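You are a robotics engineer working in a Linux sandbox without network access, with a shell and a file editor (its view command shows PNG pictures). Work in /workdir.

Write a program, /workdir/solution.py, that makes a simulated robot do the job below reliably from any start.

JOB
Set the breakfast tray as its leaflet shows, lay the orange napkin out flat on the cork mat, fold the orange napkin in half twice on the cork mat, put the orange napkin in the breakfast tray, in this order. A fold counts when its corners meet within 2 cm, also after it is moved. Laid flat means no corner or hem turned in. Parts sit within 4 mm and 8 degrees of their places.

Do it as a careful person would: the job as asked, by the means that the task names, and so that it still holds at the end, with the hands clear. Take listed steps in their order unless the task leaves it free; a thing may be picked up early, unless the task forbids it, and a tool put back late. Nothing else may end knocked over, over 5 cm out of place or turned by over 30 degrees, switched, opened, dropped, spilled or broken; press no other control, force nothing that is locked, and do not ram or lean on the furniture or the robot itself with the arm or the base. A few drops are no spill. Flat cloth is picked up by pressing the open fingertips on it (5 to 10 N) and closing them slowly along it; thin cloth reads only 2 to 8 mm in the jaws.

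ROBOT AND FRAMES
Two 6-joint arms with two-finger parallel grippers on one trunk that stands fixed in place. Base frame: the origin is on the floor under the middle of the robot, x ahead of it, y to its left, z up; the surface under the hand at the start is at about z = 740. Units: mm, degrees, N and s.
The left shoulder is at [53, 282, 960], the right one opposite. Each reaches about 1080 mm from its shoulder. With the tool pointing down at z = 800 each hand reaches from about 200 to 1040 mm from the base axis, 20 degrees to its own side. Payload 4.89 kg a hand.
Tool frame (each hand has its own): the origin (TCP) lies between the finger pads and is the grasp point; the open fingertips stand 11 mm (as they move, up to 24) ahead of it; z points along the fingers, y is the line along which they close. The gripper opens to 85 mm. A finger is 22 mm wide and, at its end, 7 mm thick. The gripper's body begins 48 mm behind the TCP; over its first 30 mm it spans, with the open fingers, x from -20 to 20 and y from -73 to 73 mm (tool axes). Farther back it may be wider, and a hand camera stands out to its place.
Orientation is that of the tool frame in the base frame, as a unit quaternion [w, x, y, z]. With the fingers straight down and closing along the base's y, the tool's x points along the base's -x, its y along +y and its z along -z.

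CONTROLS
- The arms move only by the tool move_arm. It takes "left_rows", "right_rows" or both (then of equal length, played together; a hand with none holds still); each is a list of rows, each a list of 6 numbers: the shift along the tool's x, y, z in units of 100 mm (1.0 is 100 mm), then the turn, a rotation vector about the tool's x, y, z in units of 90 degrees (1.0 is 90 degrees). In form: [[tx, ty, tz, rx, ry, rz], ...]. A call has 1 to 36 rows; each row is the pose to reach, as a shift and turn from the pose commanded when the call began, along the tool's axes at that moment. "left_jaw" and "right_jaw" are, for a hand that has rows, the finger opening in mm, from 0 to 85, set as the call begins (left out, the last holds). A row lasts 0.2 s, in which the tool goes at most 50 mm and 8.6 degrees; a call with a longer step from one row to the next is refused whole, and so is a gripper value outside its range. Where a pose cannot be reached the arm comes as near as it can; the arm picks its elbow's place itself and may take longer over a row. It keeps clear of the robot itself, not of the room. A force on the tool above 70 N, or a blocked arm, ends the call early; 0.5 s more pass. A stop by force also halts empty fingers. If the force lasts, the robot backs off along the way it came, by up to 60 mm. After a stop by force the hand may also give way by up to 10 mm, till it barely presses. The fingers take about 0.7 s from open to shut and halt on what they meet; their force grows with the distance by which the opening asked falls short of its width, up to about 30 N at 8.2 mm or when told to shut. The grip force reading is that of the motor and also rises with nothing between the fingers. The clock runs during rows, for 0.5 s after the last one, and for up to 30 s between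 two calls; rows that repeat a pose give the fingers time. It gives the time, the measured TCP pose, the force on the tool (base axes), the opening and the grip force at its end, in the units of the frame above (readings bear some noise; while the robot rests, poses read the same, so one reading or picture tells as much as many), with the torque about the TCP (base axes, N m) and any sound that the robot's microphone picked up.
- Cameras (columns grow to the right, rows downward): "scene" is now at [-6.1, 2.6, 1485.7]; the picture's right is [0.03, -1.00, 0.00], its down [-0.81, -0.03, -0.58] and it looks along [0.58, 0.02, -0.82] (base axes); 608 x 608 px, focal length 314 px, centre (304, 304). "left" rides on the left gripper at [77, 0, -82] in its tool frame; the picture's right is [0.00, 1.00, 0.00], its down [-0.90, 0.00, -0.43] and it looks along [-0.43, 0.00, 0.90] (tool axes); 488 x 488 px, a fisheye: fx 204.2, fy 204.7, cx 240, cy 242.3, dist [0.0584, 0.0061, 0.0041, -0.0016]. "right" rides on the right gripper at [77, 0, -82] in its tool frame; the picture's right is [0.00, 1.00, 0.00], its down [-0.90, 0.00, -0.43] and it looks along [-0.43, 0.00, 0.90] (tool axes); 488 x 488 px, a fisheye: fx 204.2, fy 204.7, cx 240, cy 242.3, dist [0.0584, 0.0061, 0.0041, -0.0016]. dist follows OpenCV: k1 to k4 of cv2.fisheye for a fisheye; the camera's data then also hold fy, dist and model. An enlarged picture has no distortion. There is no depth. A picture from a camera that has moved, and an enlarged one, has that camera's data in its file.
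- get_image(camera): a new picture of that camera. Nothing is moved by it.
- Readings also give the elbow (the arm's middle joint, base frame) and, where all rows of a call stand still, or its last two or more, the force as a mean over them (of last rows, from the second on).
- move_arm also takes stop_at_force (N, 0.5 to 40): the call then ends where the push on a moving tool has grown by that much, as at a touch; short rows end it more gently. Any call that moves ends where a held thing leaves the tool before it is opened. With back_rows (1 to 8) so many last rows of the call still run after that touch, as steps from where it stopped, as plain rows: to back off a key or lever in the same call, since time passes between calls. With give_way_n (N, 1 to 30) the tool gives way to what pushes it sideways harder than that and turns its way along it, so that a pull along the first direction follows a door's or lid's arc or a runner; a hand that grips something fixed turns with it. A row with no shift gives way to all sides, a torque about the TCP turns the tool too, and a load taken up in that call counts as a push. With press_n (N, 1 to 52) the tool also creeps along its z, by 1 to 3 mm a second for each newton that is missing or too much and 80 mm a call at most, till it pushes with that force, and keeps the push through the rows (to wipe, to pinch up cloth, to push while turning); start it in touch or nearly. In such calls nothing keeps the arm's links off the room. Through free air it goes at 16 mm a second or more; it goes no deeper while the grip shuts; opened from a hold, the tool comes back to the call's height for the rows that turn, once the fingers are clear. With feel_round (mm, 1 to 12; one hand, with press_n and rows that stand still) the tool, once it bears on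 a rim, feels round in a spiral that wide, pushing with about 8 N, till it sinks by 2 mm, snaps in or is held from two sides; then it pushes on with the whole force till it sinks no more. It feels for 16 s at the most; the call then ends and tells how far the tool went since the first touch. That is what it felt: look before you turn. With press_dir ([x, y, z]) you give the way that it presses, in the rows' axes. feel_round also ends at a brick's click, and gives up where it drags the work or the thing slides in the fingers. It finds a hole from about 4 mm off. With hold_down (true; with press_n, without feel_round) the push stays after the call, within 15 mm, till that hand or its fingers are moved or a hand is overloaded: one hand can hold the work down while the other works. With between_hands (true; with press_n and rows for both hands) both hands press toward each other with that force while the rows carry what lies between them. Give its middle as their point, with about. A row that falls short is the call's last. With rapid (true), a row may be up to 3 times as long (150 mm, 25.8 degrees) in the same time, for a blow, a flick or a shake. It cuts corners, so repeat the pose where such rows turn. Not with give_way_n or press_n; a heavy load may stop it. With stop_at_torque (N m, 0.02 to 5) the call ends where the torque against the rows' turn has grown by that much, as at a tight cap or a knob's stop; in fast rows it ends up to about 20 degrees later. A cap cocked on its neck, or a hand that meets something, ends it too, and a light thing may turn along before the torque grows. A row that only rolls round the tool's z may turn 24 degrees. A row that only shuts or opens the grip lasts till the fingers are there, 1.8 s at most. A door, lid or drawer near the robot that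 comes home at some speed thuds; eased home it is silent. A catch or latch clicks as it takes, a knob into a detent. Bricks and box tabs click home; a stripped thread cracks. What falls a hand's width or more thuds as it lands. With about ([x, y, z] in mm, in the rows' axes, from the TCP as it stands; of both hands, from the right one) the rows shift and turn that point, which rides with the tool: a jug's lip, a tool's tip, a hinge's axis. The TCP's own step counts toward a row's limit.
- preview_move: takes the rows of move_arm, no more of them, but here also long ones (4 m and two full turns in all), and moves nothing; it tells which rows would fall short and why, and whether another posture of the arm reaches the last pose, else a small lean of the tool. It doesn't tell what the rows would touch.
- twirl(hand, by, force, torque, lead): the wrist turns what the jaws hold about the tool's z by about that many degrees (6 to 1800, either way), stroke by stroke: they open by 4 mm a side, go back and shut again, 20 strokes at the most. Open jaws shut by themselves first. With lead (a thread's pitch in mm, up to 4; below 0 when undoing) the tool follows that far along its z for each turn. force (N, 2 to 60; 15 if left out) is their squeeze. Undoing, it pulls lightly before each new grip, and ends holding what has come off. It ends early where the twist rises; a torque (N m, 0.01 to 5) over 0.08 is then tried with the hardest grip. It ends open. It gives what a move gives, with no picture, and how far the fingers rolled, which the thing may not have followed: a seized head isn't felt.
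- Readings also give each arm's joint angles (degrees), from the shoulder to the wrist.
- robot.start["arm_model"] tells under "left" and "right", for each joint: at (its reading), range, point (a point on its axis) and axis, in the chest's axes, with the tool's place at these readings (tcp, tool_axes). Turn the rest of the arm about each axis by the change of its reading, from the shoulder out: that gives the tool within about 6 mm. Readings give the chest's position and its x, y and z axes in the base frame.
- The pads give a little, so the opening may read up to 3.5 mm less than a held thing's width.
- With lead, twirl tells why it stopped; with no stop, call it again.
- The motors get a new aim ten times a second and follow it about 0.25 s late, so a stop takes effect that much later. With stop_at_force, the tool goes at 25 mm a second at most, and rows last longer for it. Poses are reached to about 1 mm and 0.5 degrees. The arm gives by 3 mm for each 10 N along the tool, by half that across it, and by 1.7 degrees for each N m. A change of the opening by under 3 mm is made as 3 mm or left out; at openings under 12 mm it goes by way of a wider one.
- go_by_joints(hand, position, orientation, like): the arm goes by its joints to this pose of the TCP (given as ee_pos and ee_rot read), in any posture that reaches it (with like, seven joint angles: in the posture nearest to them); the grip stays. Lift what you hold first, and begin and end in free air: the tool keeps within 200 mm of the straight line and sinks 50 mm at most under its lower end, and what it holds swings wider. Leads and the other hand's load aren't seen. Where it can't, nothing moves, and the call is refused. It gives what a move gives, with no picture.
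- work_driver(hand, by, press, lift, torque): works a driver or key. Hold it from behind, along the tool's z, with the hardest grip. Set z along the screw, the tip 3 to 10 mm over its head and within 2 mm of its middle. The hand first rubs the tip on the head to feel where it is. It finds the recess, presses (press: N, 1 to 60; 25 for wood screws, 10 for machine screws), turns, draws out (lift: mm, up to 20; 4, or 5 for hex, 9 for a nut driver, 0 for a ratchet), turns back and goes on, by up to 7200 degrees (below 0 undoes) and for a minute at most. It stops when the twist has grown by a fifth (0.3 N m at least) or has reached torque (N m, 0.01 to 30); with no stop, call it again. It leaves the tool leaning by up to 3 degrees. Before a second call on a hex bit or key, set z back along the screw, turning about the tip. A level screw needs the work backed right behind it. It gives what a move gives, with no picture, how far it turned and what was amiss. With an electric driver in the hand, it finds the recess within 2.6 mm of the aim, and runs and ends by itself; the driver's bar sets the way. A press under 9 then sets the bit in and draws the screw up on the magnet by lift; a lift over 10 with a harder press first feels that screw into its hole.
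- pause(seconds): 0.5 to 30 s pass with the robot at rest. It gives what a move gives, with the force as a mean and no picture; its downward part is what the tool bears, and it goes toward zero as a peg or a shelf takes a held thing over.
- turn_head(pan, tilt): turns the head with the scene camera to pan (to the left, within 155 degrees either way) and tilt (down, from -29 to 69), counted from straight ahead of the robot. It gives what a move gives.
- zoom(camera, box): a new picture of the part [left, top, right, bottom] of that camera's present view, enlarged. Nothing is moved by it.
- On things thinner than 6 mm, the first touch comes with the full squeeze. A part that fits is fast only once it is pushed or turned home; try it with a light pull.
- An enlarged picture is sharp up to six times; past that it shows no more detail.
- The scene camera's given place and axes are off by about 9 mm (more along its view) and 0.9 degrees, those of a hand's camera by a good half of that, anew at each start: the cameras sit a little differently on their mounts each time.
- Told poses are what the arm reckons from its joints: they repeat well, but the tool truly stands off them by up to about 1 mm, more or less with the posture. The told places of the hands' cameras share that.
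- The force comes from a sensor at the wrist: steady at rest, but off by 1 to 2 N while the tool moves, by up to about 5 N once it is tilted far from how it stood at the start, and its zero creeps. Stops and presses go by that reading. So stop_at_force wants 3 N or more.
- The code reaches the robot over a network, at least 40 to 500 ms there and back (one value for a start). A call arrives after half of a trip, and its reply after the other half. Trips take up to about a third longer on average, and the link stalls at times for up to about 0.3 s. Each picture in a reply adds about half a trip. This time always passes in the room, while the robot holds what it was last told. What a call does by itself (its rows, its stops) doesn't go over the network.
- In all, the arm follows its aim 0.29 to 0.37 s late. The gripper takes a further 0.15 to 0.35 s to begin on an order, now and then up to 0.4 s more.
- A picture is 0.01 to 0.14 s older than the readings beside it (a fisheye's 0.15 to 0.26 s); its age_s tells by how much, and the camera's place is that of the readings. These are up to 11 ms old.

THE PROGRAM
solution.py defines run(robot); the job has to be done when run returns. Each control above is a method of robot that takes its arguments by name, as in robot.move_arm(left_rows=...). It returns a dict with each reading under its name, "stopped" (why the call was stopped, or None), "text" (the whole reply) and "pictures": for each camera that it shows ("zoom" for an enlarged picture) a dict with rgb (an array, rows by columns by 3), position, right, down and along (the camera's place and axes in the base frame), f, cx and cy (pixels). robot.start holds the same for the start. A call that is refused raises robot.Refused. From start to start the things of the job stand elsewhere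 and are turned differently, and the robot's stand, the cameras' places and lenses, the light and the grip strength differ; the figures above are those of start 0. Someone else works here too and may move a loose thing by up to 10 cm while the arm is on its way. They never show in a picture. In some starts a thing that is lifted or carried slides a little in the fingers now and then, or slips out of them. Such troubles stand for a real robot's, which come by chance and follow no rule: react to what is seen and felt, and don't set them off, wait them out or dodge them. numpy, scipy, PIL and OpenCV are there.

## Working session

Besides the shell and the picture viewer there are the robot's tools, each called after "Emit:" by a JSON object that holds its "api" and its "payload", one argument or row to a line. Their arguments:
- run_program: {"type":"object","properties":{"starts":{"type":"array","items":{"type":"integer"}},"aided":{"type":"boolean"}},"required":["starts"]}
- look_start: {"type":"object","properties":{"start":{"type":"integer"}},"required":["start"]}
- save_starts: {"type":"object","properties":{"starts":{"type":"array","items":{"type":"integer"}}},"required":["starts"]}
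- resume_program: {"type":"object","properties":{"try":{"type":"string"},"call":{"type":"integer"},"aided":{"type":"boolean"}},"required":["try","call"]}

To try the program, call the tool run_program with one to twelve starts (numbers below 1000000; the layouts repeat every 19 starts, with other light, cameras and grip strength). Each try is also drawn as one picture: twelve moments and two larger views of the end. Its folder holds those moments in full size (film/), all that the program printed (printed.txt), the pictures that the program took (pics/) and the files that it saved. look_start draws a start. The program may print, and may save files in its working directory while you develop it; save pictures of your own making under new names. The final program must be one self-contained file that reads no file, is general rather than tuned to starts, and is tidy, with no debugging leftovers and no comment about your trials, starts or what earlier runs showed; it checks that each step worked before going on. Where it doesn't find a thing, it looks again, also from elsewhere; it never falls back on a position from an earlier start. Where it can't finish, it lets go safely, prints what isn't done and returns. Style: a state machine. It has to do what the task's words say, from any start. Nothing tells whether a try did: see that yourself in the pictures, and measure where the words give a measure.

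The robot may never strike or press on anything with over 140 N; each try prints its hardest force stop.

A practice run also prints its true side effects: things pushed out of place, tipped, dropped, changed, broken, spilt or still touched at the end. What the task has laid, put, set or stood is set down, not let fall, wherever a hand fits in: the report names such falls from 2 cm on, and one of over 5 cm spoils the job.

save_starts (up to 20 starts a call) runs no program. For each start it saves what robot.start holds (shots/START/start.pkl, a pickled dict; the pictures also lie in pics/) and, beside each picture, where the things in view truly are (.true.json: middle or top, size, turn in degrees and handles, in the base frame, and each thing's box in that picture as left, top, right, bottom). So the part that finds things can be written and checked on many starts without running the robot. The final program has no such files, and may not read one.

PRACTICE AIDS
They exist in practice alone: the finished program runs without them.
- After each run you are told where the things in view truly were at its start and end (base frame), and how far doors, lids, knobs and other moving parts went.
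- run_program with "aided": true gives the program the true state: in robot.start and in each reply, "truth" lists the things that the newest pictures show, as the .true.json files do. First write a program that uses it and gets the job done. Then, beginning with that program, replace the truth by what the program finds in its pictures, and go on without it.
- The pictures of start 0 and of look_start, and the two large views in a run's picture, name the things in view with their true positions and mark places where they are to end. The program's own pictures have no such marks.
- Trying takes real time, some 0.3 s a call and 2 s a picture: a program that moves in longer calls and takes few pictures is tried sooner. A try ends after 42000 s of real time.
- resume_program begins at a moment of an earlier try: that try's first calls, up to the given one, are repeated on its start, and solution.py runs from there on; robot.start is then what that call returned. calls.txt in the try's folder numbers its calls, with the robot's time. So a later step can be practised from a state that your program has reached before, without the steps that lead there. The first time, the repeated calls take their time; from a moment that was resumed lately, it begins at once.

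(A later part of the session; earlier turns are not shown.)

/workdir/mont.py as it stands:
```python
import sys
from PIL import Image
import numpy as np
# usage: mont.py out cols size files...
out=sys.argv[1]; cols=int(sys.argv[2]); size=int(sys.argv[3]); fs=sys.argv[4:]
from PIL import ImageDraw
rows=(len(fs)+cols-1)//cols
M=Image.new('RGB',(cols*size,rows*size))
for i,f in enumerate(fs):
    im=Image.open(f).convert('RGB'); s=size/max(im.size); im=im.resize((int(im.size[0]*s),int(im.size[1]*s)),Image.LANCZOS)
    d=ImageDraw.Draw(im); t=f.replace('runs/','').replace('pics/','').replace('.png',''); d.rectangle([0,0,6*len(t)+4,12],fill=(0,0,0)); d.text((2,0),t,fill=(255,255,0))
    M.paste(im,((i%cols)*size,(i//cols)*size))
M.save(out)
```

Emit:
{"api": "run_program", "payload": {
  "starts": [76,77,78,79,80,81,85,86,87,90,91,93],
  "aided": true
}}

```text
start 76: the program ran to its end; ended at 625 s after 303 calls; force stops 0; side effects: none; picture: runs/053_start76/film.png
truly, at the start (base frame, mm): egg cup middle [620.0, -327.0, 763.0], turned -99.0 degrees; boiled egg middle [646.0, -480.0, 767.0], turned 27.0 degrees; salt pot middle [620.0, -168.0, 768.0], turned 9.0 degrees; pepper pot middle [616.0, -104.0, 768.0], turned 99.0 degrees; little jam jar middle [578.0, -243.0, 762.0], turned 9.0 degrees; orange napkin middle [728.0, 420.0, 760.0], its own corners [[690.0, 433.0, 743.0], [741.0, 335.0, 743.0], [768.0, 535.0, 752.0], [696.0, 510.0, 740.0]], 22% lying open; cork mat top [763.0, 125.0, 743.0], turned -90.0 degrees; breakfast tray top [788.0, -220.0, 746.0], turned -90.0 degrees; egg ring middle [606.0, -402.0, 746.0], turned -90.0 degrees; breakfast tray middle [788.0, -260.0, 752.0], turned -90.0 degrees
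truly, at the end (base frame, mm): egg cup middle [869.0, -380.0, 769.0], turned -99.0 degrees; boiled egg middle [869.0, -380.0, 797.0], turned 26.0 degrees; salt pot middle [757.0, -380.0, 774.0], turned 8.0 degrees; pepper pot middle [704.0, -380.0, 774.0], turned 99.0 degrees; little jam jar middle [811.0, -380.0, 768.0], turned 11.0 degrees; orange napkin middle [777.0, -214.0, 749.0], its own corners [[733.0, -130.0, 750.0], [730.0, -133.0, 750.0], [731.0, -139.0, 753.0], [728.0, -123.0, 751.0]], 26% lying open; cork mat top [763.0, 125.0, 743.0], turned -90.0 degrees; breakfast tray top [788.0, -220.0, 746.0], turned -90.0 degrees; rack post middle [643.0, 870.0, 872.0], turned -90.0 degrees; egg ring middle [606.0, -402.0, 746.0], turned -90.0 degrees
steps 4

start 77: the program ran to its end; ended at 534 s after 280 calls; force stops 0; side effects: none; picture: runs/053_start77/film.png
truly, at the start (base frame, mm): egg cup middle [499.0, -271.0, 763.0], turned -81.0 degrees; boiled egg middle [517.0, -383.0, 771.0], turned -94.0 degrees; salt pot middle [513.0, -181.0, 768.0], turned -163.0 degrees; pepper pot middle [530.0, -61.0, 768.0], turned -5.0 degrees; little jam jar middle [514.0, -457.0, 762.0], turned 66.0 degrees; orange napkin middle [657.0, 454.0, 758.0], its own corners [[615.0, 467.0, 745.0], [640.0, 379.0, 741.0], [657.0, 536.0, 756.0], [644.0, 545.0, 741.0]], 20% lying open; cork mat top [663.0, 175.0, 743.0], turned -90.0 degrees; breakfast tray top [688.0, -170.0, 746.0], turned -90.0 degrees; breakfast tray middle [688.0, -210.0, 752.0], turned -90.0 degrees; egg ring middle [517.0, -383.0, 746.0], turned -94.0 degrees; breakfast tray leaflet middle [981.0, -174.0, 873.0], turned -92.0 degrees
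truly, at the end (base frame, mm): egg cup middle [768.0, -329.0, 769.0], turned -78.0 degrees; boiled egg middle [768.0, -329.0, 797.0], turned -94.0 degrees; salt pot middle [657.0, -329.0, 774.0], turned -163.0 degrees; pepper pot middle [603.0, -328.0, 774.0], turned -6.0 degrees; little jam jar middle [710.0, -329.0, 768.0], turned 65.0 degrees; orange napkin middle [678.0, -158.0, 749.0], its own corners [[635.0, -69.0, 748.0], [632.0, -71.0, 748.0], [629.0, -73.0, 754.0], [634.0, -71.0, 747.0]], 26% lying open; cork mat top [663.0, 175.0, 743.0], turned -90.0 degrees; breakfast tray top [687.0, -170.0, 746.0], turned -90.0 degrees; egg ring middle [517.0, -383.0, 746.0], turned -94.0 degrees; brownie middle [588.0, -762.0, 762.0], turned -87.0 degrees; rack post middle [543.0, 920.0, 872.0], turned -90.0 degrees; rack post middle [613.0, 920.0, 872.0], turned -90.0 degrees
steps 4

start 78: the program ran to its end; ended at 562 s after 291 calls; force stops 0; side effects: none; picture: runs/053_start78/film.png
truly, at the start (base frame, mm): egg cup middle [447.0, -326.0, 763.0], turned 118.0 degrees; boiled egg middle [447.0, -642.0, 767.0], turned 97.0 degrees; salt pot middle [469.0, -488.0, 768.0], turned 155.0 degrees; pepper pot middle [407.0, -242.0, 768.0], turned 135.0 degrees; little jam jar middle [456.0, -409.0, 762.0], turned 104.0 degrees; orange napkin middle [592.0, 258.0, 761.0], its own corners [[566.0, 282.0, 741.0], [604.0, 178.0, 743.0], [542.0, 284.0, 741.0], [581.0, 364.0, 741.0]], 19% lying open; cork mat top [613.0, -25.0, 743.0], turned -90.0 degrees; breakfast tray top [638.0, -370.0, 746.0], turned -90.0 degrees; egg ring middle [456.0, -552.0, 746.0], turned -90.0 degrees; breakfast tray middle [638.0, -410.0, 752.0], turned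 -90.0 degrees
truly, at the end (base frame, mm): egg cup middle [719.0, -530.0, 769.0], turned 118.0 degrees; boiled egg middle [720.0, -530.0, 797.0], turned 97.0 degrees; salt pot middle [607.0, -529.0, 774.0], turned 156.0 degrees; pepper pot middle [555.0, -529.0, 774.0], turned 134.0 degrees; little jam jar middle [661.0, -530.0, 768.0], turned 103.0 degrees; orange napkin middle [617.0, -374.0, 749.0], its own corners [[553.0, -300.0, 758.0], [556.0, -299.0, 757.0], [555.0, -298.0, 750.0], [555.0, -299.0, 747.0]], 26% lying open; cork mat top [613.0, -25.0, 743.0], turned -90.0 degrees; breakfast tray top [638.0, -370.0, 746.0], turned -90.0 degrees; rack post middle [493.0, 720.0, 872.0], turned -90.0 degrees; rack post middle [563.0, 720.0, 872.0], turned -90.0 degrees; rack post middle [633.0, 720.0, 872.0], turned -90.0 degrees; egg ring middle [456.0, -552.0, 746.0], turned -90.0 degrees; rack post middle [703.0, 720.0, 872.0], turned -90.0 degrees
steps 4

start 79: the program ran to its end; ended at 259 s after 170 calls; force stops 0; side effects: none; picture: runs/053_start79/film.png
truly, at the start (base frame, mm): egg cup middle [571.0, -322.0, 763.0], turned 68.0 degrees; boiled egg middle [647.0, -475.0, 771.0], turned -109.0 degrees; salt pot middle [564.0, -122.0, 768.0], turned -96.0 degrees; pepper pot middle [552.0, -205.0, 768.0], turned -65.0 degrees; little jam jar middle [554.0, -532.0, 762.0], turned -89.0 degrees; orange napkin middle [789.0, 429.0, 760.0], its own corners [[772.0, 451.0, 741.0], [758.0, 347.0, 742.0], [908.0, 485.0, 741.0], [837.0, 514.0, 741.0]], 26% lying open; cork mat top [713.0, 125.0, 743.0], turned -90.0 degrees; breakfast tray top [738.0, -220.0, 746.0], turned -90.0 degrees; breakfast tray middle [738.0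, -260.0, 752.0], turned -90.0 degrees; egg ring middle [647.0, -475.0, 746.0], turned -109.0 degrees
truly, at the end (base frame, mm): egg cup middle [818.0, -380.0, 769.0], turned 69.0 degrees; boiled egg middle [818.0, -380.0, 797.0], turned -108.0 degrees; salt pot middle [541.0, -89.0, 756.0], turned 101.0 degrees; pepper pot middle [551.0, -206.0, 768.0], turned -60.0 degrees; little jam jar middle [761.0, -380.0, 768.0], turned -81.0 degrees; orange napkin middle [789.0, 429.0, 760.0], its own corners [[772.0, 451.0, 741.0], [758.0, 347.0, 742.0], [908.0, 485.0, 741.0], [837.0, 514.0, 741.0]], 26% lying open; cork mat top [713.0, 125.0, 743.0], turned -90.0 degrees; breakfast tray top [738.0, -220.0, 746.0], turned -90.0 degrees; rack post middle [593.0, 870.0, 872.0], turned -90.0 degrees; egg ring middle [647.0, -475.0, 746.0], turned -109.0 degrees
in search_parts
    tries = self.attempt("find the " + self.part.name, 5)
  File "solution.py", line 860, in attempt
    raise Stuck("could not " + what)
<run_path>.Stuck: could not find the salt pot

in search_parts
    tries = self.attempt("find the " + self.part.name, 5)
  File "solution.py", line 860, in attempt
    raise Stuck("could not " + what)
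<run_path>.Stuck: could not find the salt pot

steps 0

start 80: the program ran to its end; ended at 500 s after 269 calls; force stops 0; side effects: none; picture: runs/053_start80/film.png
truly, at the start (base frame, mm): egg cup middle [506.0, -329.0, 763.0], turned -80.0 degrees; boiled egg middle [517.0, -405.0, 771.0], turned -71.0 degrees; salt pot middle [478.0, -104.0, 768.0], turned 72.0 degrees; pepper pot middle [606.0, -481.0, 768.0], turned 123.0 degrees; little jam jar middle [509.0, -222.0, 762.0], turned -91.0 degrees; orange napkin middle [657.0, 467.0, 762.0], its own corners [[654.0, 504.0, 741.0], [619.0, 389.0, 741.0], [645.0, 459.0, 795.0], [721.0, 576.0, 741.0]], 23% lying open; cork mat top [663.0, 125.0, 743.0], turned -90.0 degrees; breakfast tray top [688.0, -220.0, 746.0], turned -90.0 degrees; breakfast tray middle [688.0, -260.0, 752.0], turned -90.0 degrees; breakfast tray leaflet middle [961.0, -266.0, 873.0], turned -96.0 degrees; egg ring middle [517.0, -405.0, 746.0], turned -71.0 degrees
truly, at the end (base frame, mm): egg cup middle [768.0, -379.0, 769.0], turned -80.0 degrees; boiled egg middle [768.0, -379.0, 797.0], turned -71.0 degrees; salt pot middle [657.0, -380.0, 774.0], turned 72.0 degrees; pepper pot middle [603.0, -379.0, 774.0], turned 123.0 degrees; little jam jar middle [711.0, -380.0, 768.0], turned -91.0 degrees; orange napkin middle [685.0, -220.0, 750.0], its own corners [[641.0, -130.0, 751.0], [650.0, -128.0, 749.0], [642.0, -136.0, 747.0], [645.0, -137.0, 751.0]], 26% lying open; cork mat top [663.0, 125.0, 743.0], turned -90.0 degrees; breakfast tray top [688.0, -220.0, 746.0], turned -90.0 degrees; rack post middle [613.0, 870.0, 872.0], turned -90.0 degrees; egg ring middle [517.0, -406.0, 746.0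], turned -71.0 degrees; rack post middle [683.0, 870.0, 872.0], turned -90.0 degrees
steps 4

start 81: the program ran to its end; ended at 150 s after 124 calls; force stops 0; side effects: none; picture: runs/053_start81/film.png
truly, at the start (base frame, mm): egg cup middle [665.0, -596.0, 763.0], turned -92.0 degrees; boiled egg middle [548.0, -504.0, 771.0], turned -95.0 degrees; salt pot middle [573.0, -223.0, 768.0], turned 11.0 degrees; pepper pot middle [561.0, -444.0, 768.0], turned 94.0 degrees; little jam jar middle [560.0, -346.0, 762.0], turned -82.0 degrees; orange napkin middle [691.0, 333.0, 762.0], its own corners [[673.0, 370.0, 742.0], [653.0, 260.0, 742.0], [642.0, 349.0, 786.0], [725.0, 425.0, 741.0]], 18% lying open; cork mat top [713.0, 25.0, 743.0], turned -90.0 degrees; breakfast tray top [738.0, -320.0, 746.0], turned -90.0 degrees; egg ring middle [548.0, -504.0, 746.0], turned -95.0 degrees; breakfast tray middle [738.0, -360.0, 752.0], turned -90.0 degrees
truly, at the end (base frame, mm): egg cup middle [819.0, -480.0, 769.0], turned -100.0 degrees; boiled egg middle [820.0, -480.0, 797.0], turned -127.0 degrees; salt pot middle [573.0, -223.0, 768.0], turned 11.0 degrees; pepper pot middle [561.0, -444.0, 768.0], turned 94.0 degrees; little jam jar middle [665.0, -358.0, 766.0], turned -88.0 degrees; orange napkin middle [691.0, 333.0, 762.0], its own corners [[673.0, 370.0, 742.0], [653.0, 260.0, 742.0], [642.0, 349.0, 786.0], [725.0, 425.0, 741.0]], 18% lying open; cork mat top [713.0, 25.0, 743.0], turned -90.0 degrees; breakfast tray top [738.0, -320.0, 746.0], turned -90.0 degrees; rack post middle [593.0, 770.0, 872.0], turned -90.0 degrees; rack post middle [663.0, 770.0, 872.0], turned -90.0 degrees; egg ring middle [548.0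, -504.0, 746.0], turned -95.0 degrees; rack post middle [733.0, 770.0, 872.0], turned -90.0 degrees
 in search_parts
    tries = self.attempt("find the " + self.part.name, 5)
  File "solution.py", line 860, in attempt
    raise Stuck("could not " + what)
<run_path>.Stuck: could not find the jam jar

 in search_parts
    tries = self.attempt("find the " + self.part.name, 5)
  File "solution.py", line 860, in attempt
    raise Stuck("could not " + what)
<run_path>.Stuck: could not find the jam jar

steps 0

start 85: the program ran to its end; ended at 545 s after 267 calls; force stops 0; side effects: none; picture: runs/053_start85/film.png
truly, at the start (base frame, mm): egg cup middle [645.0, -373.0, 763.0], turned -8.0 degrees; boiled egg middle [673.0, -515.0, 767.0], turned -106.0 degrees; salt pot middle [653.0, -188.0, 768.0], turned 72.0 degrees; pepper pot middle [759.0, -527.0, 768.0], turned 44.0 degrees; little jam jar middle [667.0, -300.0, 762.0], turned 73.0 degrees; orange napkin middle [785.0, 366.0, 763.0], its own corners [[781.0, 395.0, 741.0], [769.0, 280.0, 742.0], [754.0, 336.0, 786.0], [818.0, 465.0, 741.0]], 19% lying open; cork mat top [813.0, 75.0, 743.0], turned -90.0 degrees; breakfast tray top [838.0, -270.0, 746.0], turned -90.0 degrees; egg ring middle [656.0, -452.0, 746.0], turned -90.0 degrees
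truly, at the end (base frame, mm): egg cup middle [919.0, -430.0, 769.0], turned -18.0 degrees; boiled egg middle [919.0, -430.0, 797.0], turned -106.0 degrees; salt pot middle [807.0, -430.0, 774.0], turned 72.0 degrees; pepper pot middle [755.0, -430.0, 774.0], turned 44.0 degrees; little jam jar middle [861.0, -430.0, 768.0], turned 73.0 degrees; orange napkin middle [833.0, -258.0, 749.0], its own corners [[789.0, -165.0, 747.0], [790.0, -170.0, 748.0], [793.0, -171.0, 749.0], [794.0, -175.0, 750.0]], 26% lying open; cork mat top [813.0, 75.0, 743.0], turned -90.0 degrees; breakfast tray top [838.0, -270.0, 746.0], turned -90.0 degrees; rack post middle [693.0, 820.0, 872.0], turned -90.0 degrees
steps 4

start 86: the program ran to its end; ended at 768 s after 362 calls; force stops 0; side effects: none; picture: runs/053_start86/film.png
truly, at the start (base frame, mm): egg cup middle [304.0, -320.0, 763.0], turned -86.0 degrees; boiled egg middle [357.0, -513.0, 767.0], turned -100.0 degrees; salt pot middle [276.0, -90.0, 768.0], turned -67.0 degrees; pepper pot middle [273.0, -212.0, 768.0], turned 132.0 degrees; little jam jar middle [332.0, -235.0, 762.0], turned -95.0 degrees; orange napkin middle [419.0, 458.0, 762.0], its own corners [[398.0, 476.0, 741.0], [432.0, 374.0, 743.0], [368.0, 499.0, 754.0], [419.0, 560.0, 741.0]], 17% lying open; cork mat top [463.0, 125.0, 743.0], turned -90.0 degrees; breakfast tray top [488.0, -220.0, 746.0], turned -90.0 degrees; breakfast tray middle [488.0, -260.0, 752.0], turned -90.0 degrees; breakfast tray leaflet middle [796.0, -89.0, 873.0], turned -82.0 degrees; egg ring middle [306.0, -402.0, 746.0], turned -90.0 degrees
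truly, at the end (base frame, mm): egg cup middle [568.0, -379.0, 769.0], turned -82.0 degrees; boiled egg middle [568.0, -378.0, 797.0], turned -102.0 degrees; salt pot middle [456.0, -378.0, 774.0], turned -60.0 degrees; pepper pot middle [403.0, -378.0, 774.0], turned 102.0 degrees; little jam jar middle [510.0, -379.0, 768.0], turned -171.0 degrees; orange napkin middle [477.0, -210.0, 750.0], its own corners [[463.0, -114.0, 748.0], [458.0, -112.0, 749.0], [458.0, -113.0, 755.0], [459.0, -115.0, 747.0]], 26% lying open; cork mat top [463.0, 125.0, 743.0], turned -90.0 degrees; breakfast tray top [487.0, -220.0, 746.0], turned -90.0 degrees; rack post middle [483.0, 870.0, 872.0], turned -90.0 degrees; rack post middle [413.0, 870.0, 872.0], turned -90.0 degrees; rack post middle [553.0, 870.0, 872.0], turned -90.0 degrees; rack post middle [343.0, 870.0, 872.0], turned -90.0 degrees; lemon square middle [488.0, -812.0, 762.0], turned -92.0 degrees; brownie middle [388.0, -812.0, 762.0], turned -87.0 degrees; egg ring middle [306.0, -402.0, 746.0], turned -90.0 degrees
steps 4

start 87: the program ran to its end; ended at 543 s after 265 calls; force stops 0; side effects: none; picture: runs/053_start87/film.png
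truly, at the start (base frame, mm): egg cup middle [749.0, -420.0, 763.0], turned -77.0 degrees; boiled egg middle [675.0, -278.0, 767.0], turned -47.0 degrees; salt pot middle [633.0, -57.0, 768.0], turned -101.0 degrees; pepper pot middle [627.0, -119.0, 768.0], turned -100.0 degrees; little jam jar middle [645.0, -186.0, 762.0], turned -13.0 degrees; orange napkin middle [843.0, 474.0, 759.0], its own corners [[812.0, 479.0, 743.0], [851.0, 384.0, 742.0], [792.0, 528.0, 764.0], [805.0, 546.0, 741.0]], 20% lying open; cork mat top [813.0, 175.0, 743.0], turned -90.0 degrees; breakfast tray top [838.0, -170.0, 746.0], turned -90.0 degrees; egg ring middle [656.0, -352.0, 746.0], turned -90.0 degrees; breakfast tray middle [838.0, -210.0, 752.0], turned -90.0 degrees
truly, at the end (base frame, mm): egg cup middle [917.0, -329.0, 769.0], turned -25.0 degrees; boiled egg middle [917.0, -329.0, 797.0], turned -47.0 degrees; salt pot middle [805.0, -329.0, 774.0], turned -126.0 degrees; pepper pot middle [752.0, -329.0, 774.0], turned -74.0 degrees; little jam jar middle [859.0, -329.0, 768.0], turned -3.0 degrees; orange napkin middle [834.0, -171.0, 749.0], its own corners [[786.0, -84.0, 756.0], [791.0, -85.0, 747.0], [789.0, -86.0, 747.0], [782.0, -86.0, 756.0]], 26% lying open; cork mat top [813.0, 175.0, 743.0], turned -90.0 degrees; breakfast tray top [837.0, -170.0, 746.0], turned -90.0 degrees
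steps 4

start 90: the program ran to its end; ended at 716 s after 335 calls; force stops 0; side effects: none; picture: runs/053_start90/film.png
truly, at the start (base frame, mm): egg cup middle [248.0, -669.0, 763.0], turned -108.0 degrees; boiled egg middle [295.0, -572.0, 767.0], turned 139.0 degrees; salt pot middle [380.0, -494.0, 768.0], turned -135.0 degrees; pepper pot middle [352.0, -542.0, 768.0], turned -121.0 degrees; little jam jar middle [320.0, -634.0, 762.0], turned -144.0 degrees; orange napkin middle [854.0, -250.0, 763.0], its own corners [[865.0, -211.0, 741.0], [785.0, -297.0, 743.0], [850.0, -216.0, 767.0], [958.0, -195.0, 741.0]], 20% lying open; cork mat top [663.0, -486.0, 743.0], turned -135.0 degrees; breakfast tray top [437.0, -748.0, 746.0], turned -135.0 degrees; egg ring middle [180.0, -748.0, 746.0], turned -135.0 degrees; breakfast tray middle [409.0, -776.0, 752.0], turned -135.0 degrees; lemon square middle [18.0, -1167.0, 762.0], turned -137.0 degrees; brownie middle [-52.0, -1096.0, 762.0], turned -132.0 degrees; breakfast tray leaflet middle [596.0, -1009.0, 873.0], turned -132.0 degrees; cooling board middle [-47.0, -1162.0, 745.0], turned -135.0 degrees
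truly, at the end (base frame, mm): egg cup middle [381.0, -917.0, 769.0], turned -113.0 degrees; boiled egg middle [381.0, -917.0, 797.0], turned 119.0 degrees; salt pot middle [302.0, -836.0, 774.0], turned -104.0 degrees; pepper pot middle [265.0, -800.0, 774.0], turned -121.0 degrees; little jam jar middle [340.0, -875.0, 768.0], turned -144.0 degrees; orange napkin middle [443.0, -732.0, 749.0], its own corners [[479.0, -643.0, 748.0], [482.0, -643.0, 748.0], [472.0, -645.0, 761.0], [472.0, -649.0, 758.0]], 26% lying open; cork mat top [663.0, -486.0, 743.0], turned -135.0 degrees; breakfast tray top [436.0, -747.0, 746.0], turned -135.0 degrees; egg ring middle [180.0, -748.0, 746.0], turned -135.0 degrees; breakfast tray middle [408.0, -775.0, 752.0], turned -135.0 degrees
steps 4

start 91: the program ran to its end; ended at 631 s after 314 calls; force stops 0; side effects: none; picture: runs/053_start91/film.png
truly, at the start (base frame, mm): egg cup middle [500.0, -469.0, 763.0], turned -94.0 degrees; boiled egg middle [536.0, -650.0, 767.0], turned -106.0 degrees; salt pot middle [523.0, -261.0, 768.0], turned -31.0 degrees; pepper pot middle [501.0, -324.0, 768.0], turned 58.0 degrees; little jam jar middle [512.0, -405.0, 762.0], turned -91.0 degrees; orange napkin middle [691.0, 272.0, 760.0], its own corners [[650.0, 294.0, 742.0], [703.0, 197.0, 743.0], [687.0, 369.0, 761.0], [646.0, 352.0, 741.0]], 19% lying open; cork mat top [663.0, -25.0, 743.0], turned -90.0 degrees; breakfast tray top [688.0, -370.0, 746.0], turned -90.0 degrees; egg ring middle [506.0, -552.0, 746.0], turned -90.0 degrees; breakfast tray middle [688.0, -410.0, 752.0], turned -90.0 degrees
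truly, at the end (base frame, mm): egg cup middle [764.0, -530.0, 769.0], turned -89.0 degrees; boiled egg middle [764.0, -530.0, 797.0], turned -106.0 degrees; salt pot middle [652.0, -530.0, 774.0], turned -31.0 degrees; pepper pot middle [599.0, -529.0, 774.0], turned 57.0 degrees; little jam jar middle [707.0, -530.0, 768.0], turned -91.0 degrees; orange napkin middle [682.0, -358.0, 749.0], its own corners [[645.0, -270.0, 760.0], [646.0, -268.0, 748.0], [644.0, -264.0, 747.0], [641.0, -275.0, 759.0]], 26% lying open; cork mat top [663.0, -25.0, 743.0], turned -90.0 degrees; breakfast tray top [685.0, -370.0, 746.0], turned -91.0 degrees; rack post middle [543.0, 720.0, 872.0], turned -90.0 degrees; rack post middle [613.0, 720.0, 872.0], turned -90.0 degrees; egg ring middle [506.0, -552.0, 746.0], turned -90.0 degrees; rack post middle [683.0, 720.0, 872.0], turned -90.0 degrees
steps 4

start 93: the program ran to its end; ended at 543 s after 284 calls; force stops 0; side effects: none; picture: runs/053_start93/film.png
truly, at the start (base frame, mm): egg cup middle [545.0, -355.0, 763.0], turned -94.0 degrees; boiled egg middle [585.0, -555.0, 767.0], turned 112.0 degrees; salt pot middle [558.0, -160.0, 768.0], turned 160.0 degrees; pepper pot middle [528.0, -221.0, 768.0], turned -87.0 degrees; little jam jar middle [541.0, -290.0, 762.0], turned -92.0 degrees; orange napkin middle [702.0, 375.0, 759.0], its own corners [[662.0, 389.0, 741.0], [683.0, 289.0, 742.0], [725.0, 470.0, 754.0], [678.0, 458.0, 741.0]], 22% lying open; cork mat top [713.0, 75.0, 743.0], turned -90.0 degrees; breakfast tray top [738.0, -270.0, 746.0], turned -90.0 degrees; breakfast tray middle [738.0, -310.0, 752.0], turned -90.0 degrees; egg ring middle [556.0, -452.0, 746.0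], turned -90.0 degrees; breakfast tray leaflet middle [1051.0, -318.0, 873.0], turned -91.0 degrees
truly, at the end (base frame, mm): egg cup middle [819.0, -432.0, 769.0], turned -48.0 degrees; boiled egg middle [819.0, -432.0, 797.0], turned 112.0 degrees; salt pot middle [707.0, -432.0, 774.0], turned 159.0 degrees; pepper pot middle [656.0, -432.0, 774.0], turned -87.0 degrees; little jam jar middle [761.0, -431.0, 768.0], turned -92.0 degrees; orange napkin middle [750.0, -259.0, 750.0], its own corners [[727.0, -162.0, 751.0], [731.0, -163.0, 748.0], [732.0, -161.0, 747.0], [724.0, -169.0, 757.0]], 26% lying open; cork mat top [713.0, 75.0, 743.0], turned -90.0 degrees; breakfast tray top [738.0, -272.0, 746.0], turned -90.0 degrees; rack post middle [593.0, 820.0, 872.0], turned -90.0 degrees; rack post middle [663.0, 820.0, 872.0], turned -90.0 degrees; egg ring middle [556.0, -452.0, 746.0], turned -90.0 degrees
steps 4
```

```bash
cd /workdir; mkdir -p keep && cp -r dev keep/dev053; ./story 053 | cut -c1-420; python3 f2.py 053 | grep -v check_strip | cut -c1-120
```

```text
053_start76   [303 624.8s r1847 (.22) s P s s P choose pick carry seat!S!S check S P choose find INS heap(.23) draw(.28) draw(.29) X(.42) X(.55) INS(.55) sides(.5) spread!S(.6) slide_back(.95) INS fold_once{7,10}(.49) check_strip{292}(.5) scoop_end(.49) fold_twice{8}(.27) check_tray serve(.26) check_served{16}
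053_start77   [280 533.7s r1529 (.2) s P P P S P choose find INS heap(.21) draw(.3) draw(.5) X(.45) X(.72) INS(.73) sides!L(.66) spread!S(.65) slide_back(.98) INS fold_once{8,9}(.49) check_strip{296}(.52) scoop_end(.51) fold_twice{9}(.26) check_tray serve(.26) check_served{9}
053_start78   [291 562.0s r1607 (.19) s P P P choose tell_salt pick carry seat!S!S check choose pick carry seat!S!S check choose find INS heap(.2) draw(.28) draw(.44) X(.59) X(.73) INS(.73) sides(.68) spread!S(.62) slide_back(.98) INS fold_once{6,13}(.49) check_strip{297}(.52) scoop_end(.51) fold_twice{11}(.27) check_tray serve(.26) check_served{11}
053_start79   [170 259.1s r281 (.26) s P choose pick carry seat!S check choose pick start_over searchs P choose tell_salt pick carry!L start_over searchs s s s s sraise Stuck("could not " + what)<run_path>.Stuck: could not find the salt pot searchsraise Stuck("could not " + what)<run_path>.Stuck: could not find the salt pot
053_start80   [269 499.7s r1301 (.23) s P P P S P choose find INS heap(.24) draw(.37) draw(.27) X(.53) INS(.54) sides(.51) spread!S(.56) slide_back(.97) INS fold_once{2,12}(.48) check_strip{295}(.49) scoop_end(.48) fold_twice{15}(.27) check_tray serve(.26) check_served{12}
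053_start81   [124 149.8s r178 (.18) s choose pick carry seat!S check P choose pick carry!L start_over searchs s s s s sraise Stuck("could not " + what)<run_path>.Stuck: could not find the jam jar searchsraise Stuck("could not " + what)<run_path>.Stuck: could not find the jam jar
053_start85   [267 544.9s r1494 (.19) s P P P S P choose find INS heap(.2) draw(.26) draw(.47) X(.43) X(.69) INS(.7) sides(.61) spread!S(.65) slide_back(.97) INS fold_once{3,8}(.47) check_strip{293}(.5) scoop_end(.5) fold_twice{8}(.27) check_tray serve(.26) check_served{12}
053_start86   [362 767.8s r2494 (.17) s choose pick carry seat!S!S check P choose pick start_over searchs P S choose pick carry seat!S!S check choose find INS heap(.18) draw(.21) draw(.18) draw(.33) X(.37) X(.3) next_edge!R!R!R!R!R!R(.3) regroup draw(.29) draw(.34) X(.56) INS(.57) sides(.49) spread!S(.6) slide_back(.96) INS sides(.89) spread!S(.65) slide_back(.97) INS fold_once{9,17}(.49) check_strip{298}(.5) sweep_e
053_start87   [265 542.7s r1482 (.2) s P P P S choose pick s choose pick carry seat!S check choose find INS heap(.17) draw(.27) draw(.48) X(.64) INS(.65) sides(.6) spread!S(.57) slide_back(.97) INS fold_once{2,4}(.48) check_strip{291}(.51) scoop_end(.51) fold_twice{12}(.26) check_tray serve(.26) check_served{13}
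053_start90   [335 715.4s r1731 (.2) s choose pick!S!S start_over searchs choose pick carry seat start_over!S searchs P P choose pick carry seat!S check S P choose find INS heap(.17) draw(.24) draw(.47) X(.53) INS(.53) sides(.47) spread!S(.61) slide_back(.97) INS fold_once{6,18}(.47) check_strip{290}(.5) scoop_end(.5) fold_twice{18}(.27) check_tray serve(.26) check_served{16}
053_start91   [314 631.1s r1551 (.19) s choose pick carry seat start_over!S!S searchs P choose pick carry seat!S check P S P choose find INS heap(.18) draw(.33) draw(.31) X(.59) INS(.59) sides(.56) spread!S(.6) slide_back(.98) INS fold_once{1,4}(.5) check_strip{292}(.53) scoop_end(.51) fold_twice{14}(.27) check_tray serve(.25) check_served{17}
053_start93   [284 543.0s r1411 (.22) s P choose pick carry seat!S check P choose tell_salt pick start_over searchs choose tell_salt pick carry seat!S check choose pick carry seat!S!S check choose find INS heap(.23) draw(.27) draw(.39) X(.48) INS(.49) sides(.46) spread!S(.58) slide_back(.97) INS fold_once{4,10}(.48) check_strip{291} scoop_end(.5) fold_twice{12}(.27) check_tray serve(.26) check_served{15}
76 fold_twice  (47,74,0) (-4,-5,2) (-3,3,2) (-4,-1,8) max 8/8
76 check_served (-35,-249,8) (5,-7,6) (2,-10,6) (3,-16,10) max 16/16
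77 fold_twice  (46,74,0) (5,2,2) (2,4,2) (2,5,8) max 9/5
77 check_served (-28,-246,4) (1,2,4) (-2,0,4) (-5,-2,10) max 9/7
78 fold_twice  (48,76,0) (2,2,4) (3,-1,10) (4,1,10) max 11/4
78 check_served (-57,-273,4) (0,1,6) (1,0,14) (-2,-1,14) max 11/3
80 fold_twice  (68,57,0) (14,-5,0) (9,2,4) (3,-7,4) max 15/15
80 check_served (-21,-261,4) (8,8,6) (-1,6,8) (3,-1,8) max 11/11
85 fold_twice  (48,77,0) (-5,-1,2) (-2,-1,6) (-5,-3,6) max 8/6
85 check_served (-24,-239,4) (1,-5,4) (4,-6,6) (5,-10,6) max 12/11
86 fold_twice  (144,75,0) (6,-1,4) (8,4,6) (6,3,12) max 13/9
86 check_served (-4,-241,4) (4,1,4) (-1,3,6) (-1,2,12) max 9/5
87 fold_twice  (44,76,0) (3,0,2) (4,5,10) (4,4,10) max 11/6
87 check_served (-24,-261,4) (2,1,4) (-3,2,12) (-7,0,12) max 13/9
90 fold_twice  (47,71,0) (-2,4,0) (-11,0,12) (-7,3,16) max 18/11
90 check_served (-19,-239,4) (-2,-2,4) (-3,-11,14) (-6,-8,18) max 17/12
91 fold_twice  (47,76,0) (-3,-1,2) (1,0,14) (-6,2,12) max 14/7
91 check_served (-19,-239,4) (2,-4,4) (1,-6,16) (-3,-11,16) max 17/11
93 fold_twice  (46,74,0) (1,2,2) (2,6,6) (0,3,12) max 12/6
93 check_served (19,-237,4) (-1,-2,4) (-5,-1,8) (-8,-8,14) max 15/11
```

```bash
cd /workdir && cat dev/p2_see.py dev/p3_parts.py
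```

```text
# ----------------------------------------------------- colours and outlines

class Colours:
    """A picture's colours, with the cast of its grey surfaces taken out."""

    def __init__(self, rgb):
        image = cv2.GaussianBlur(np.float32(rgb), (0, 0), 0.8)
        high, low = image.max(-1), image.min(-1)
        grey = image[(high - low < 0.22 * high) & (high > 60) & (high < 245)]
        if len(grey) > 2000:
            image /= np.median(grey / grey.mean(1, keepdims=True), axis=0)
        self.hue, self.saturation, self.value = cv2.split(cv2.cvtColor(image, cv2.COLOR_RGB2HSV))
        self.image, self.light, self.warmth = image, image.mean(-1), image[..., 0] - image[..., 2]

    def mask(self, low_hue, high_hue, saturation):
        in_range = (self.hue - low_hue) % 360 < high_hue - low_hue
        return np.uint8(in_range & (self.saturation > saturation) & (self.value > 25))


def disc(radius):
    return cv2.getStructuringElement(cv2.MORPH_ELLIPSE, (2 * int(radius) + 1,) * 2)


def outlines(mask):
    found, _ = cv2.findContours(mask, cv2.RETR_EXTERNAL, cv2.CHAIN_APPROX_NONE)
    return sorted(found, key=cv2.contourArea, reverse=True)


def match_edges(view, image, vertices, reach, spacing=3.0):
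    """Finds where `image` falls off within `reach` of a convex body's outline, its shaded foot left out.

    Gives the outline points as weights on the vertices, their outward normals,
    the matching pixels, and the share of the outline that was matched.
    """
    pixels = view.project(vertices)
    hull = cv2.convexHull(np.float32(pixels), returnPoints=False).ravel()
    weights, normals = [], []
    for a, b in zip(hull, np.roll(hull, -1)):
        side = pixels[b] - pixels[a]
        count = int(np.clip(norm(side) / spacing, 1, 120))
        part = np.zeros((count, len(vertices)))
        part[:, b] = (np.arange(count) + 0.5) / count
        part[:, a] = 1 - part[:, b]
        normal = unit(vec(side[1], -side[0]))
        weights.append(part)
        normals.append(np.tile(normal * np.sign(normal @ (pixels[a] - pixels.mean(0))), (count, 1)))
    weights, normals = np.vstack(weights), np.vstack(normals)
    start = view.project(weights @ vertices)
    reach = max(1.5, reach * view.pixels_per_mm(vertices[:, 2].max()))
    steps = np.arange(-reach - 1, reach + 1.1, 0.5)
    fall = -np.gradient(sample(image, start[:, None] + steps[:, None] * normals[:, None]), axis=1)
    best = np.argmax(fall[:, 1:-1], axis=1) + 1
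    before, peak, after = (fall[np.arange(len(best)), best + k] for k in (-1, 0, 1))
    offset = steps[best] + 0.25 * (after - before) / np.maximum(2 * peak - before - after, 1e-6)
    found = start + offset[:, None] * normals
    heights = weights @ vertices[:, 2]
    clear = (heights > vertices[:, 2].max() - 4) | (heights > TABLE_Z + 20)
    good = clear & (peak > 1.5) & (peak >= np.maximum(before, after)) & view.holds(found, 4)
    return weights[good], normals[good], found[good], good.sum() / max(clear.sum(), 1)


def fit_outlines(model, start, spread, reaches):
    """Fits parameters so that the bodies of model(x) = [(view, image, vertices)] meet their edges.

    `spread` is how far each parameter is expected to stray from `start`.
    Gives the parameters and, for each body, the share of its outline that was seen.
    """
    x = start
    for reach in reaches:
        matches = [match_edges(*body, reach) for body in model(x)]

        def residuals(y):
            gaps = [np.sum((view.project(weights @ vertices) - pixels) * normals, 1)
                    for (view, _, vertices), (weights, normals, pixels, _) in zip(model(y), matches)]
            gaps = np.concatenate(gaps)
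            soft = max(0.5, reach / 2)
            return np.r_[gaps / (1 + (gaps / soft) ** 2) ** 0.4, 2.0 * (y - start) / spread]

        x = least_squares(residuals, x, x_scale=spread, max_nfev=12).x
    return x, [match_edges(*body, 0.7)[3] for body in model(x)]


# ------------------------------------------------------------ mat and tray

def find_slab(view, size, around, facing):
    """The wood- or cork-coloured rectangle of this size that the view shows, or None."""
    plan = Plan(at_height(around, TABLE_Z + size[2] / 2), 800, 3.0)
    mask = view.sample(Colours(view.rgb).mask(20, 50, 0.3), plan.points)
    mask = cv2.morphologyEx(cv2.morphologyEx(mask, cv2.MORPH_CLOSE, disc(1)), cv2.MORPH_OPEN, disc(11))
    best, least = None, 0.2
    for outline in outlines(mask):
        cell, sides, angle = cv2.minAreaRect(outline)
        if cv2.contourArea(outline) < 0.7 * sides[0] * sides[1]:
            continue
        yaw = facing + wrap(angle - facing, 90.0)
        if abs(wrap(yaw - angle, 180.0)) > 45:
            sides = sides[::-1]
        misfit = np.abs(np.log(vec(*sides) * plan.step / size[:2])).max()
        if misfit < least:
            best, least = Slab(size, *plan.point(cell)[:2], yaw), misfit
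    return best


def refine_slab(view, slab, reaches=(12, 4, 1.5)):
    """The slab fitted to its edges in the view, and the share of them that was seen."""
    warmth = Colours(view.rgb).warmth
    place, seen = fit_outlines(lambda x: [(view, warmth, Slab(slab.size, *x).vertices())],
                               slab.place, vec(30, 30, 8), reaches)
    return Slab(slab.size, *place), seen[0]


def calibrate(pictures, mat, tray):
    """Fits the cameras' mounting errors and both slabs to pictures [(camera, picture)].

    Gives the errors by camera, the mat, the tray, and how much of the worse seen outline was matched.
    """
    cameras = sorted({camera for camera, _ in pictures})
    warmths = [Colours(picture["rgb"]).warmth for _, picture in pictures]

    def unpack(x):
        return dict(zip(cameras, x[6:].reshape(-1, 6))), Slab(MAT_SIZE, *x[:3]), Slab(TRAY_SIZE, *x[3:6])

    def model(x):
        errors, *slabs = unpack(x)
        views = [View(picture, errors[camera]) for camera, picture in pictures]
        return [(view, warmth, slab.vertices()) for view, warmth in zip(views, warmths) for slab in slabs]

    start = np.r_[mat.place, tray.place, np.zeros(6 * len(cameras))]
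    spread = np.r_[(30, 30, 5) * 2, (5, 5, 7, 0.6, 0.6, 0.6) * len(cameras)]
    x, seen = fit_outlines(model, start, spread, (22, 14, 7, 3, 1.5, 1))
    return (*unpack(x), min(max(seen[0::2]), max(seen[1::2])))


# ------------------------------------------------------------------- parts

# tips: the fingertips' height over the part's foot; hole: its place along the rack;
# seat: the height of its foot over the tray's floor. The order is the leaflet's.
Part = namedtuple("Part", "name kind tips hole seat")
PARTS = (
    Part("egg cup", "cup", 26.0, 81.0, 0.0),
    Part("boiled egg", "egg", 23.0, 81.0, 24.0),
    Part("jam jar", "jar", 22.0, 23.0, 0.0),
    Part("salt pot", "pot", 25.0, -31.0, 0.0),
    Part("pepper pot", "pot", 25.0, -83.5, 0.0),
)
RACK_LINE = -119.5
RACK_DEPTH = 10.0

# mark: the height of the round feature by which a thing is found; hues: that feature's colour.
Shape = namedtuple("Shape", "radius height mark hues")
SHAPES = {
    "cup": Shape(24.0, 46.0, 46.0, (195, 235, 0.35)),
    "egg": Shape(20.4, 54.0, 27.0, (19, 31.5, 0.25)),
    "jar": Shape(19.5, 45.0, 45.0, (43, 58, 0.3)),
    "pot": Shape(16.0, 56.0, 56.0, None),
}
CAP_HOLES_RADIUS = 5.6

Thing = namedtuple("Thing", "kind foot")


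def seat_of(part, tray):
    return tray.point(part.hole, RACK_LINE, TRAY_FLOOR_Z + part.seat)


def feature_vertices(kind, foot):
    """The egg's shell, or the top rim of any other thing."""
    shape = SHAPES[kind]
    if kind == "egg":
        a = np.linspace(0.0, np.pi, 21)
        profile = zip(shape.radius * np.sin(a) * (1 + 0.04 * np.cos(a)), shape.mark * (1 - np.cos(a)))
    else:
        profile = [(shape.radius, shape.height), (shape.radius, shape.height - (7 if kind == "jar" else 1))]
    return np.vstack([circle(foot + z * UP, radius, 36) for radius, z in profile])


def band_kernel(inner, outer, step):
    cells = np.arange(-int(outer / step), int(outer / step) + 1) * step
    radius = np.hypot(*np.meshgrid(cells, cells))
    band = np.float32((radius >= inner) & (radius <= outer))
    return band / band.sum()


def band_mean(image, inner, outer, step):
    return cv2.filter2D(np.float32(image), -1, band_kernel(inner, outer, step))


def peaks(score, plan, least, count):
    """The best few places of a score map, at least 25 mm apart."""
    score = score.copy()
    for _ in range(count):
        _, best, _, cell = cv2.minMaxLoc(score)
        if best < least:
            return
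        yield plan.point(cell)
        cv2.circle(score, cell, int(25 / plan.step), 0, -1)


def feature_image(colours, kind):
    if kind == "jar":
        return colours.image[..., 1] - colours.image[..., 2]
    return -colours.warmth if kind == "cup" else colours.warmth


def fit_coloured(view, colours, kind, foot):
    """The exact foot of a cup, egg or jar that stands at about this place, or None."""
    image, nearer = feature_image(colours, kind), unit(view.position - foot - SHAPES[kind].mark * UP)
    x, seen = fit_outlines(lambda x: [(view, image, feature_vertices(kind, foot + level(x) + x[2] * nearer))],
                           np.zeros(3), vec(10, 10, 3), (5, 2, 0.7))
    return foot + level(x) if seen[0] > 0.6 and abs(x[2]) < 22 else None


def blobs(view, colours, shape, around, half):
    """The feet, on the level of `around`, of round patches with the shape's size and colour."""
    plan = Plan(around + shape.mark * UP, half, 2.0)
    mask = view.sample(colours.mask(*shape.hues), plan.points)
    score = (band_mean(mask, 0, 0.9 * shape.radius, plan.step)
             - band_mean(mask, 1.25 * shape.radius, 1.7 * shape.radius, plan.step))
    return [at_height(place, around[2]) for place in peaks(score, plan, 0.55, 3)]


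def find_coloured(view, colours, kind, around, half):
    """The foot of the cup, egg or jar that stands on the level of `around`, or None."""
    feet = (fit_coloured(view, colours, kind, foot) for foot in blobs(view, colours, SHAPES[kind], around, half))
    return next((foot for foot in feet if foot is not None), None)


def find_fallen_egg(view, around, half):
    """The middle of an egg that lies on its side, and the bearing of its blunt end; or None."""
    colours, egg = Colours(view.rgb), SHAPES["egg"]
    shell = feature_vertices("egg", -egg.mark * UP) @ spin(heading(90), 90)

    def model(x):
        return [(view, colours.warmth, at_height(x, around[2] + egg.radius) + shell @ spin(UP, -x[2]))]

    def misfit(x):
        (_, image, vertices), = model(x)
        weights, _, pixels, _ = match_edges(view, image, vertices, 1.5)
        return np.mean(norm(view.project(weights @ vertices) - pixels))

    for foot in blobs(view, colours, egg._replace(mark=egg.radius), around, half):
        fits = [fit_outlines(model, at_height(foot, way), vec(10, 10, 60), (6, 3, 1)) for way in range(0, 360, 60)]
        good = [x for x, seen in fits if seen[0] > 0.65]
        if good:
            x = min(good, key=misfit)
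            return at_height(x, around[2] + egg.radius), x[2]
    return None


def find_pots(view, colours, around, half):
    """The feet of the pots on the level of `around`, known by the six holes in their caps."""
    shade, rim = -np.log(colours.light + 30), circle(np.zeros(3), CAP_HOLES_RADIUS, 48)
    plan = Plan(around + SHAPES["pot"].mark * UP, half, 0.6)
    top = view.sample(shade, plan.points)

    def hole_depths(rings):
        rings = np.reshape(rings, (6, 8, *np.shape(rings[0])))
        return rings - np.roll(rings, 4, axis=1)

    shifts = np.int32(np.round(-rim[:, :2] / plan.step))
    score = hole_depths([np.roll(top, shift, axis=(1, 0)) for shift in shifts]).min(0).max(0)
    feet = []
    for place in peaks(score, plan, 0.06, 6):
        centres = Plan(place, 1.0, 0.1).points.reshape(-1, 3)
        holes = hole_depths(view.sample(shade, rim[:, None] + centres))
        phase, centre = np.unravel_index(np.argmax(holes.mean(0)), holes.shape[1:])
        depths = holes[:, phase, centre]
        if depths.min() > max(0.075, 0.55 * depths.mean()):
            feet.append(at_height(centres[centre], around[2]))
    return feet[:2]


def find_things(view, around, half, kinds=tuple(SHAPES)):
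    """The things that stand upright on the level of `around`, within `half` of it."""
    colours = Colours(view.rgb)
    things = []
    for kind in kinds:
        feet = (find_pots(view, colours, around, half) if kind == "pot"
                else [find_coloured(view, colours, kind, around, half)])
        things += [Thing(kind, foot) for foot in feet if foot is not None]
    return things


def nearest(things, kind, place, within):
    """The foot of the thing of this kind that is nearest to `place`, or None."""
    feet = [thing.foot for thing in things if thing.kind == kind and norm(level(thing.foot - place)) < within]
    return min(feet, key=lambda foot: norm(foot - place), default=None)


def stands_at(view, kind, place):
    colours = Colours(view.rgb)
    feet = find_pots(view, colours, place, 30) if kind == "pot" else [fit_coloured(view, colours, kind, place)]
    return any(foot is not None and norm(foot - place) < 3.5 for foot in feet)


def triangulate(sightings):
    """The point nearest to the rays [(view, a point on the ray)]."""
    rays = [unit(point - view.position) for view, point in sightings]
    across = [np.eye(3) - np.outer(ray, ray) for ray in rays]
    return np.linalg.solve(sum(across), sum(a @ point for a, (_, point) in zip(across, sightings)))


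def paleness(view, foot):
    """How light the side of a pot looks beside the table around it."""
    light = Colours(view.rgb).light
    facing = bearing(view.position - foot)
    wall = [foot + SHAPES["pot"].radius * heading(facing + turn) + z * UP
            for turn in range(-30, 31, 10) for z in range(8, 33, 4)]
    table = np.percentile(view.sample(light, circle(foot, 45)), 65)
    return float(np.median(view.sample(light, np.array(wall))) / table)


def room(points, things):
    """The least gap between the points and the things, seen from above."""
    return min((norm((points - thing.foot)[:, :2]).min() - SHAPES[thing.kind].radius for thing in things), default=99)


def finger_room(foot, yaw, opening, others, tray):
    """The least gap between the open fingers around `foot` and the other things or the tray's rim."""
    marks = np.array([foot + a * heading(yaw) + side * (opening / 2 + b) * heading(yaw + 90.0)
                      for a in (-11, 0, 11) for b in (0, 13) for side in (-1, 1)])
    return min(room(marks, others), np.abs(tray.outside_by(marks) + 4).min() + 2)
```

```bash
cd /workdir && ./st 053_start79 carry_part 4 | cut -c1-250; ./st 053_start81 carry_part 3 | cut -c1-250; ls runs/053_start79/pics | tail -3; grep -c . runs/053_start79/log.txt; ls runs/053_start79/film; grep -l "left the tool" runs/0[345]*/log.txt | wc -l; for d in runs/0[345]*_start*; do awk -v d=$d '/^STATE/{s=$2} /left the tool/ && (s=="carry_part"||s=="pick_part"||s=="seat_part"){print d, s, prev} {prev=$0}' $d/log.txt 2>/dev/null| cut -c1-170; done
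```

```text
STATE carry_part
 [116 200.8s] r=3 | r [564,-120,809] o31.9 g36.9 
 [117 202.7s] r=20 | r [642,-184,826] o22.4 g0.1 
 TEXT stopped in row 6 (right hand): the held thing left the tool; the commanded pose is now the measured one
STATE carry_part
 [70 107.1s] r=3 | r [560,-345,806] o38.4 g36.0 
 [71 109.0s] r=18 | r [676,-377,812] o29.3 g0.1 
 TEXT stopped in row 7 (right hand): the held thing left the tool; the commanded pose is now the measured one
198_zoom.png
199_zoom.json
199_zoom.png
305
00_0s.png
01_19s.png
02_36s.png
03_57s.png
04_76s.png
05_94s.png
06_105s.png
07_130s.png
08_157s.png
09_186s.png
10_221s.png
11_259s.png
30
runs/038_start20 carry_part   [119 227.0s r455] move_arm r_rows=3 | r [530.1, -61.4, 828.1] o22.1 g0.0 F[-0.8, 0.5, -0.4]
runs/038_start29 carry_part   [79 99.8s r228] move_arm r_rows=3 | r [357.6, -513.3, 825.5] o36.3 g0.0 F[-0.4, 0.5, -1.0]
runs/038_start29 carry_part   [109 148.1s r322] move_arm r_rows=3 | r [332.0, -235.4, 825.0] o29.1 g0.0 F[0.0, -0.2, -0.7]
runs/040_start16 carry_part   [37 47.9s r101] move_arm r_rows=3 | r [661.3, -384.7, 828.1] o38.4 g0.0 F[0.5, 0.1, -0.2]
runs/040_start18 carry_part   [34 57.7s r108] move_arm r_rows=12 | r [581.0, -320.0, 827.2] o38.2 g0.1 F[0.4, 0.7, -0.6]
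runs/045_start49 carry_part   [149 222.1s r427] move_arm r_rows=15 | r [749.0, -143.3, 829.1] o22.1 g0.0 F[-0.1, 0.2, -0.1]
runs/045_start55 carry_part   [103 166.3s r278] move_arm r_rows=3 | r [557.3, -158.4, 828.7] o22.0 g0.0 F[0.1, 0.7, -0.5]
runs/053_start79 carry_part   [117 202.7s r201] move_arm r_rows=20 | r [642.9, -184.3, 826.4] o22.4 g0.1 F[0.1, 0.3, 0.0]
runs/053_start81 carry_part   [71 109.0s r107] move_arm r_rows=18 | r [676.4, -377.0, 812.0] o29.3 g0.1 F[-0.2, -0.4, 0.5]
```

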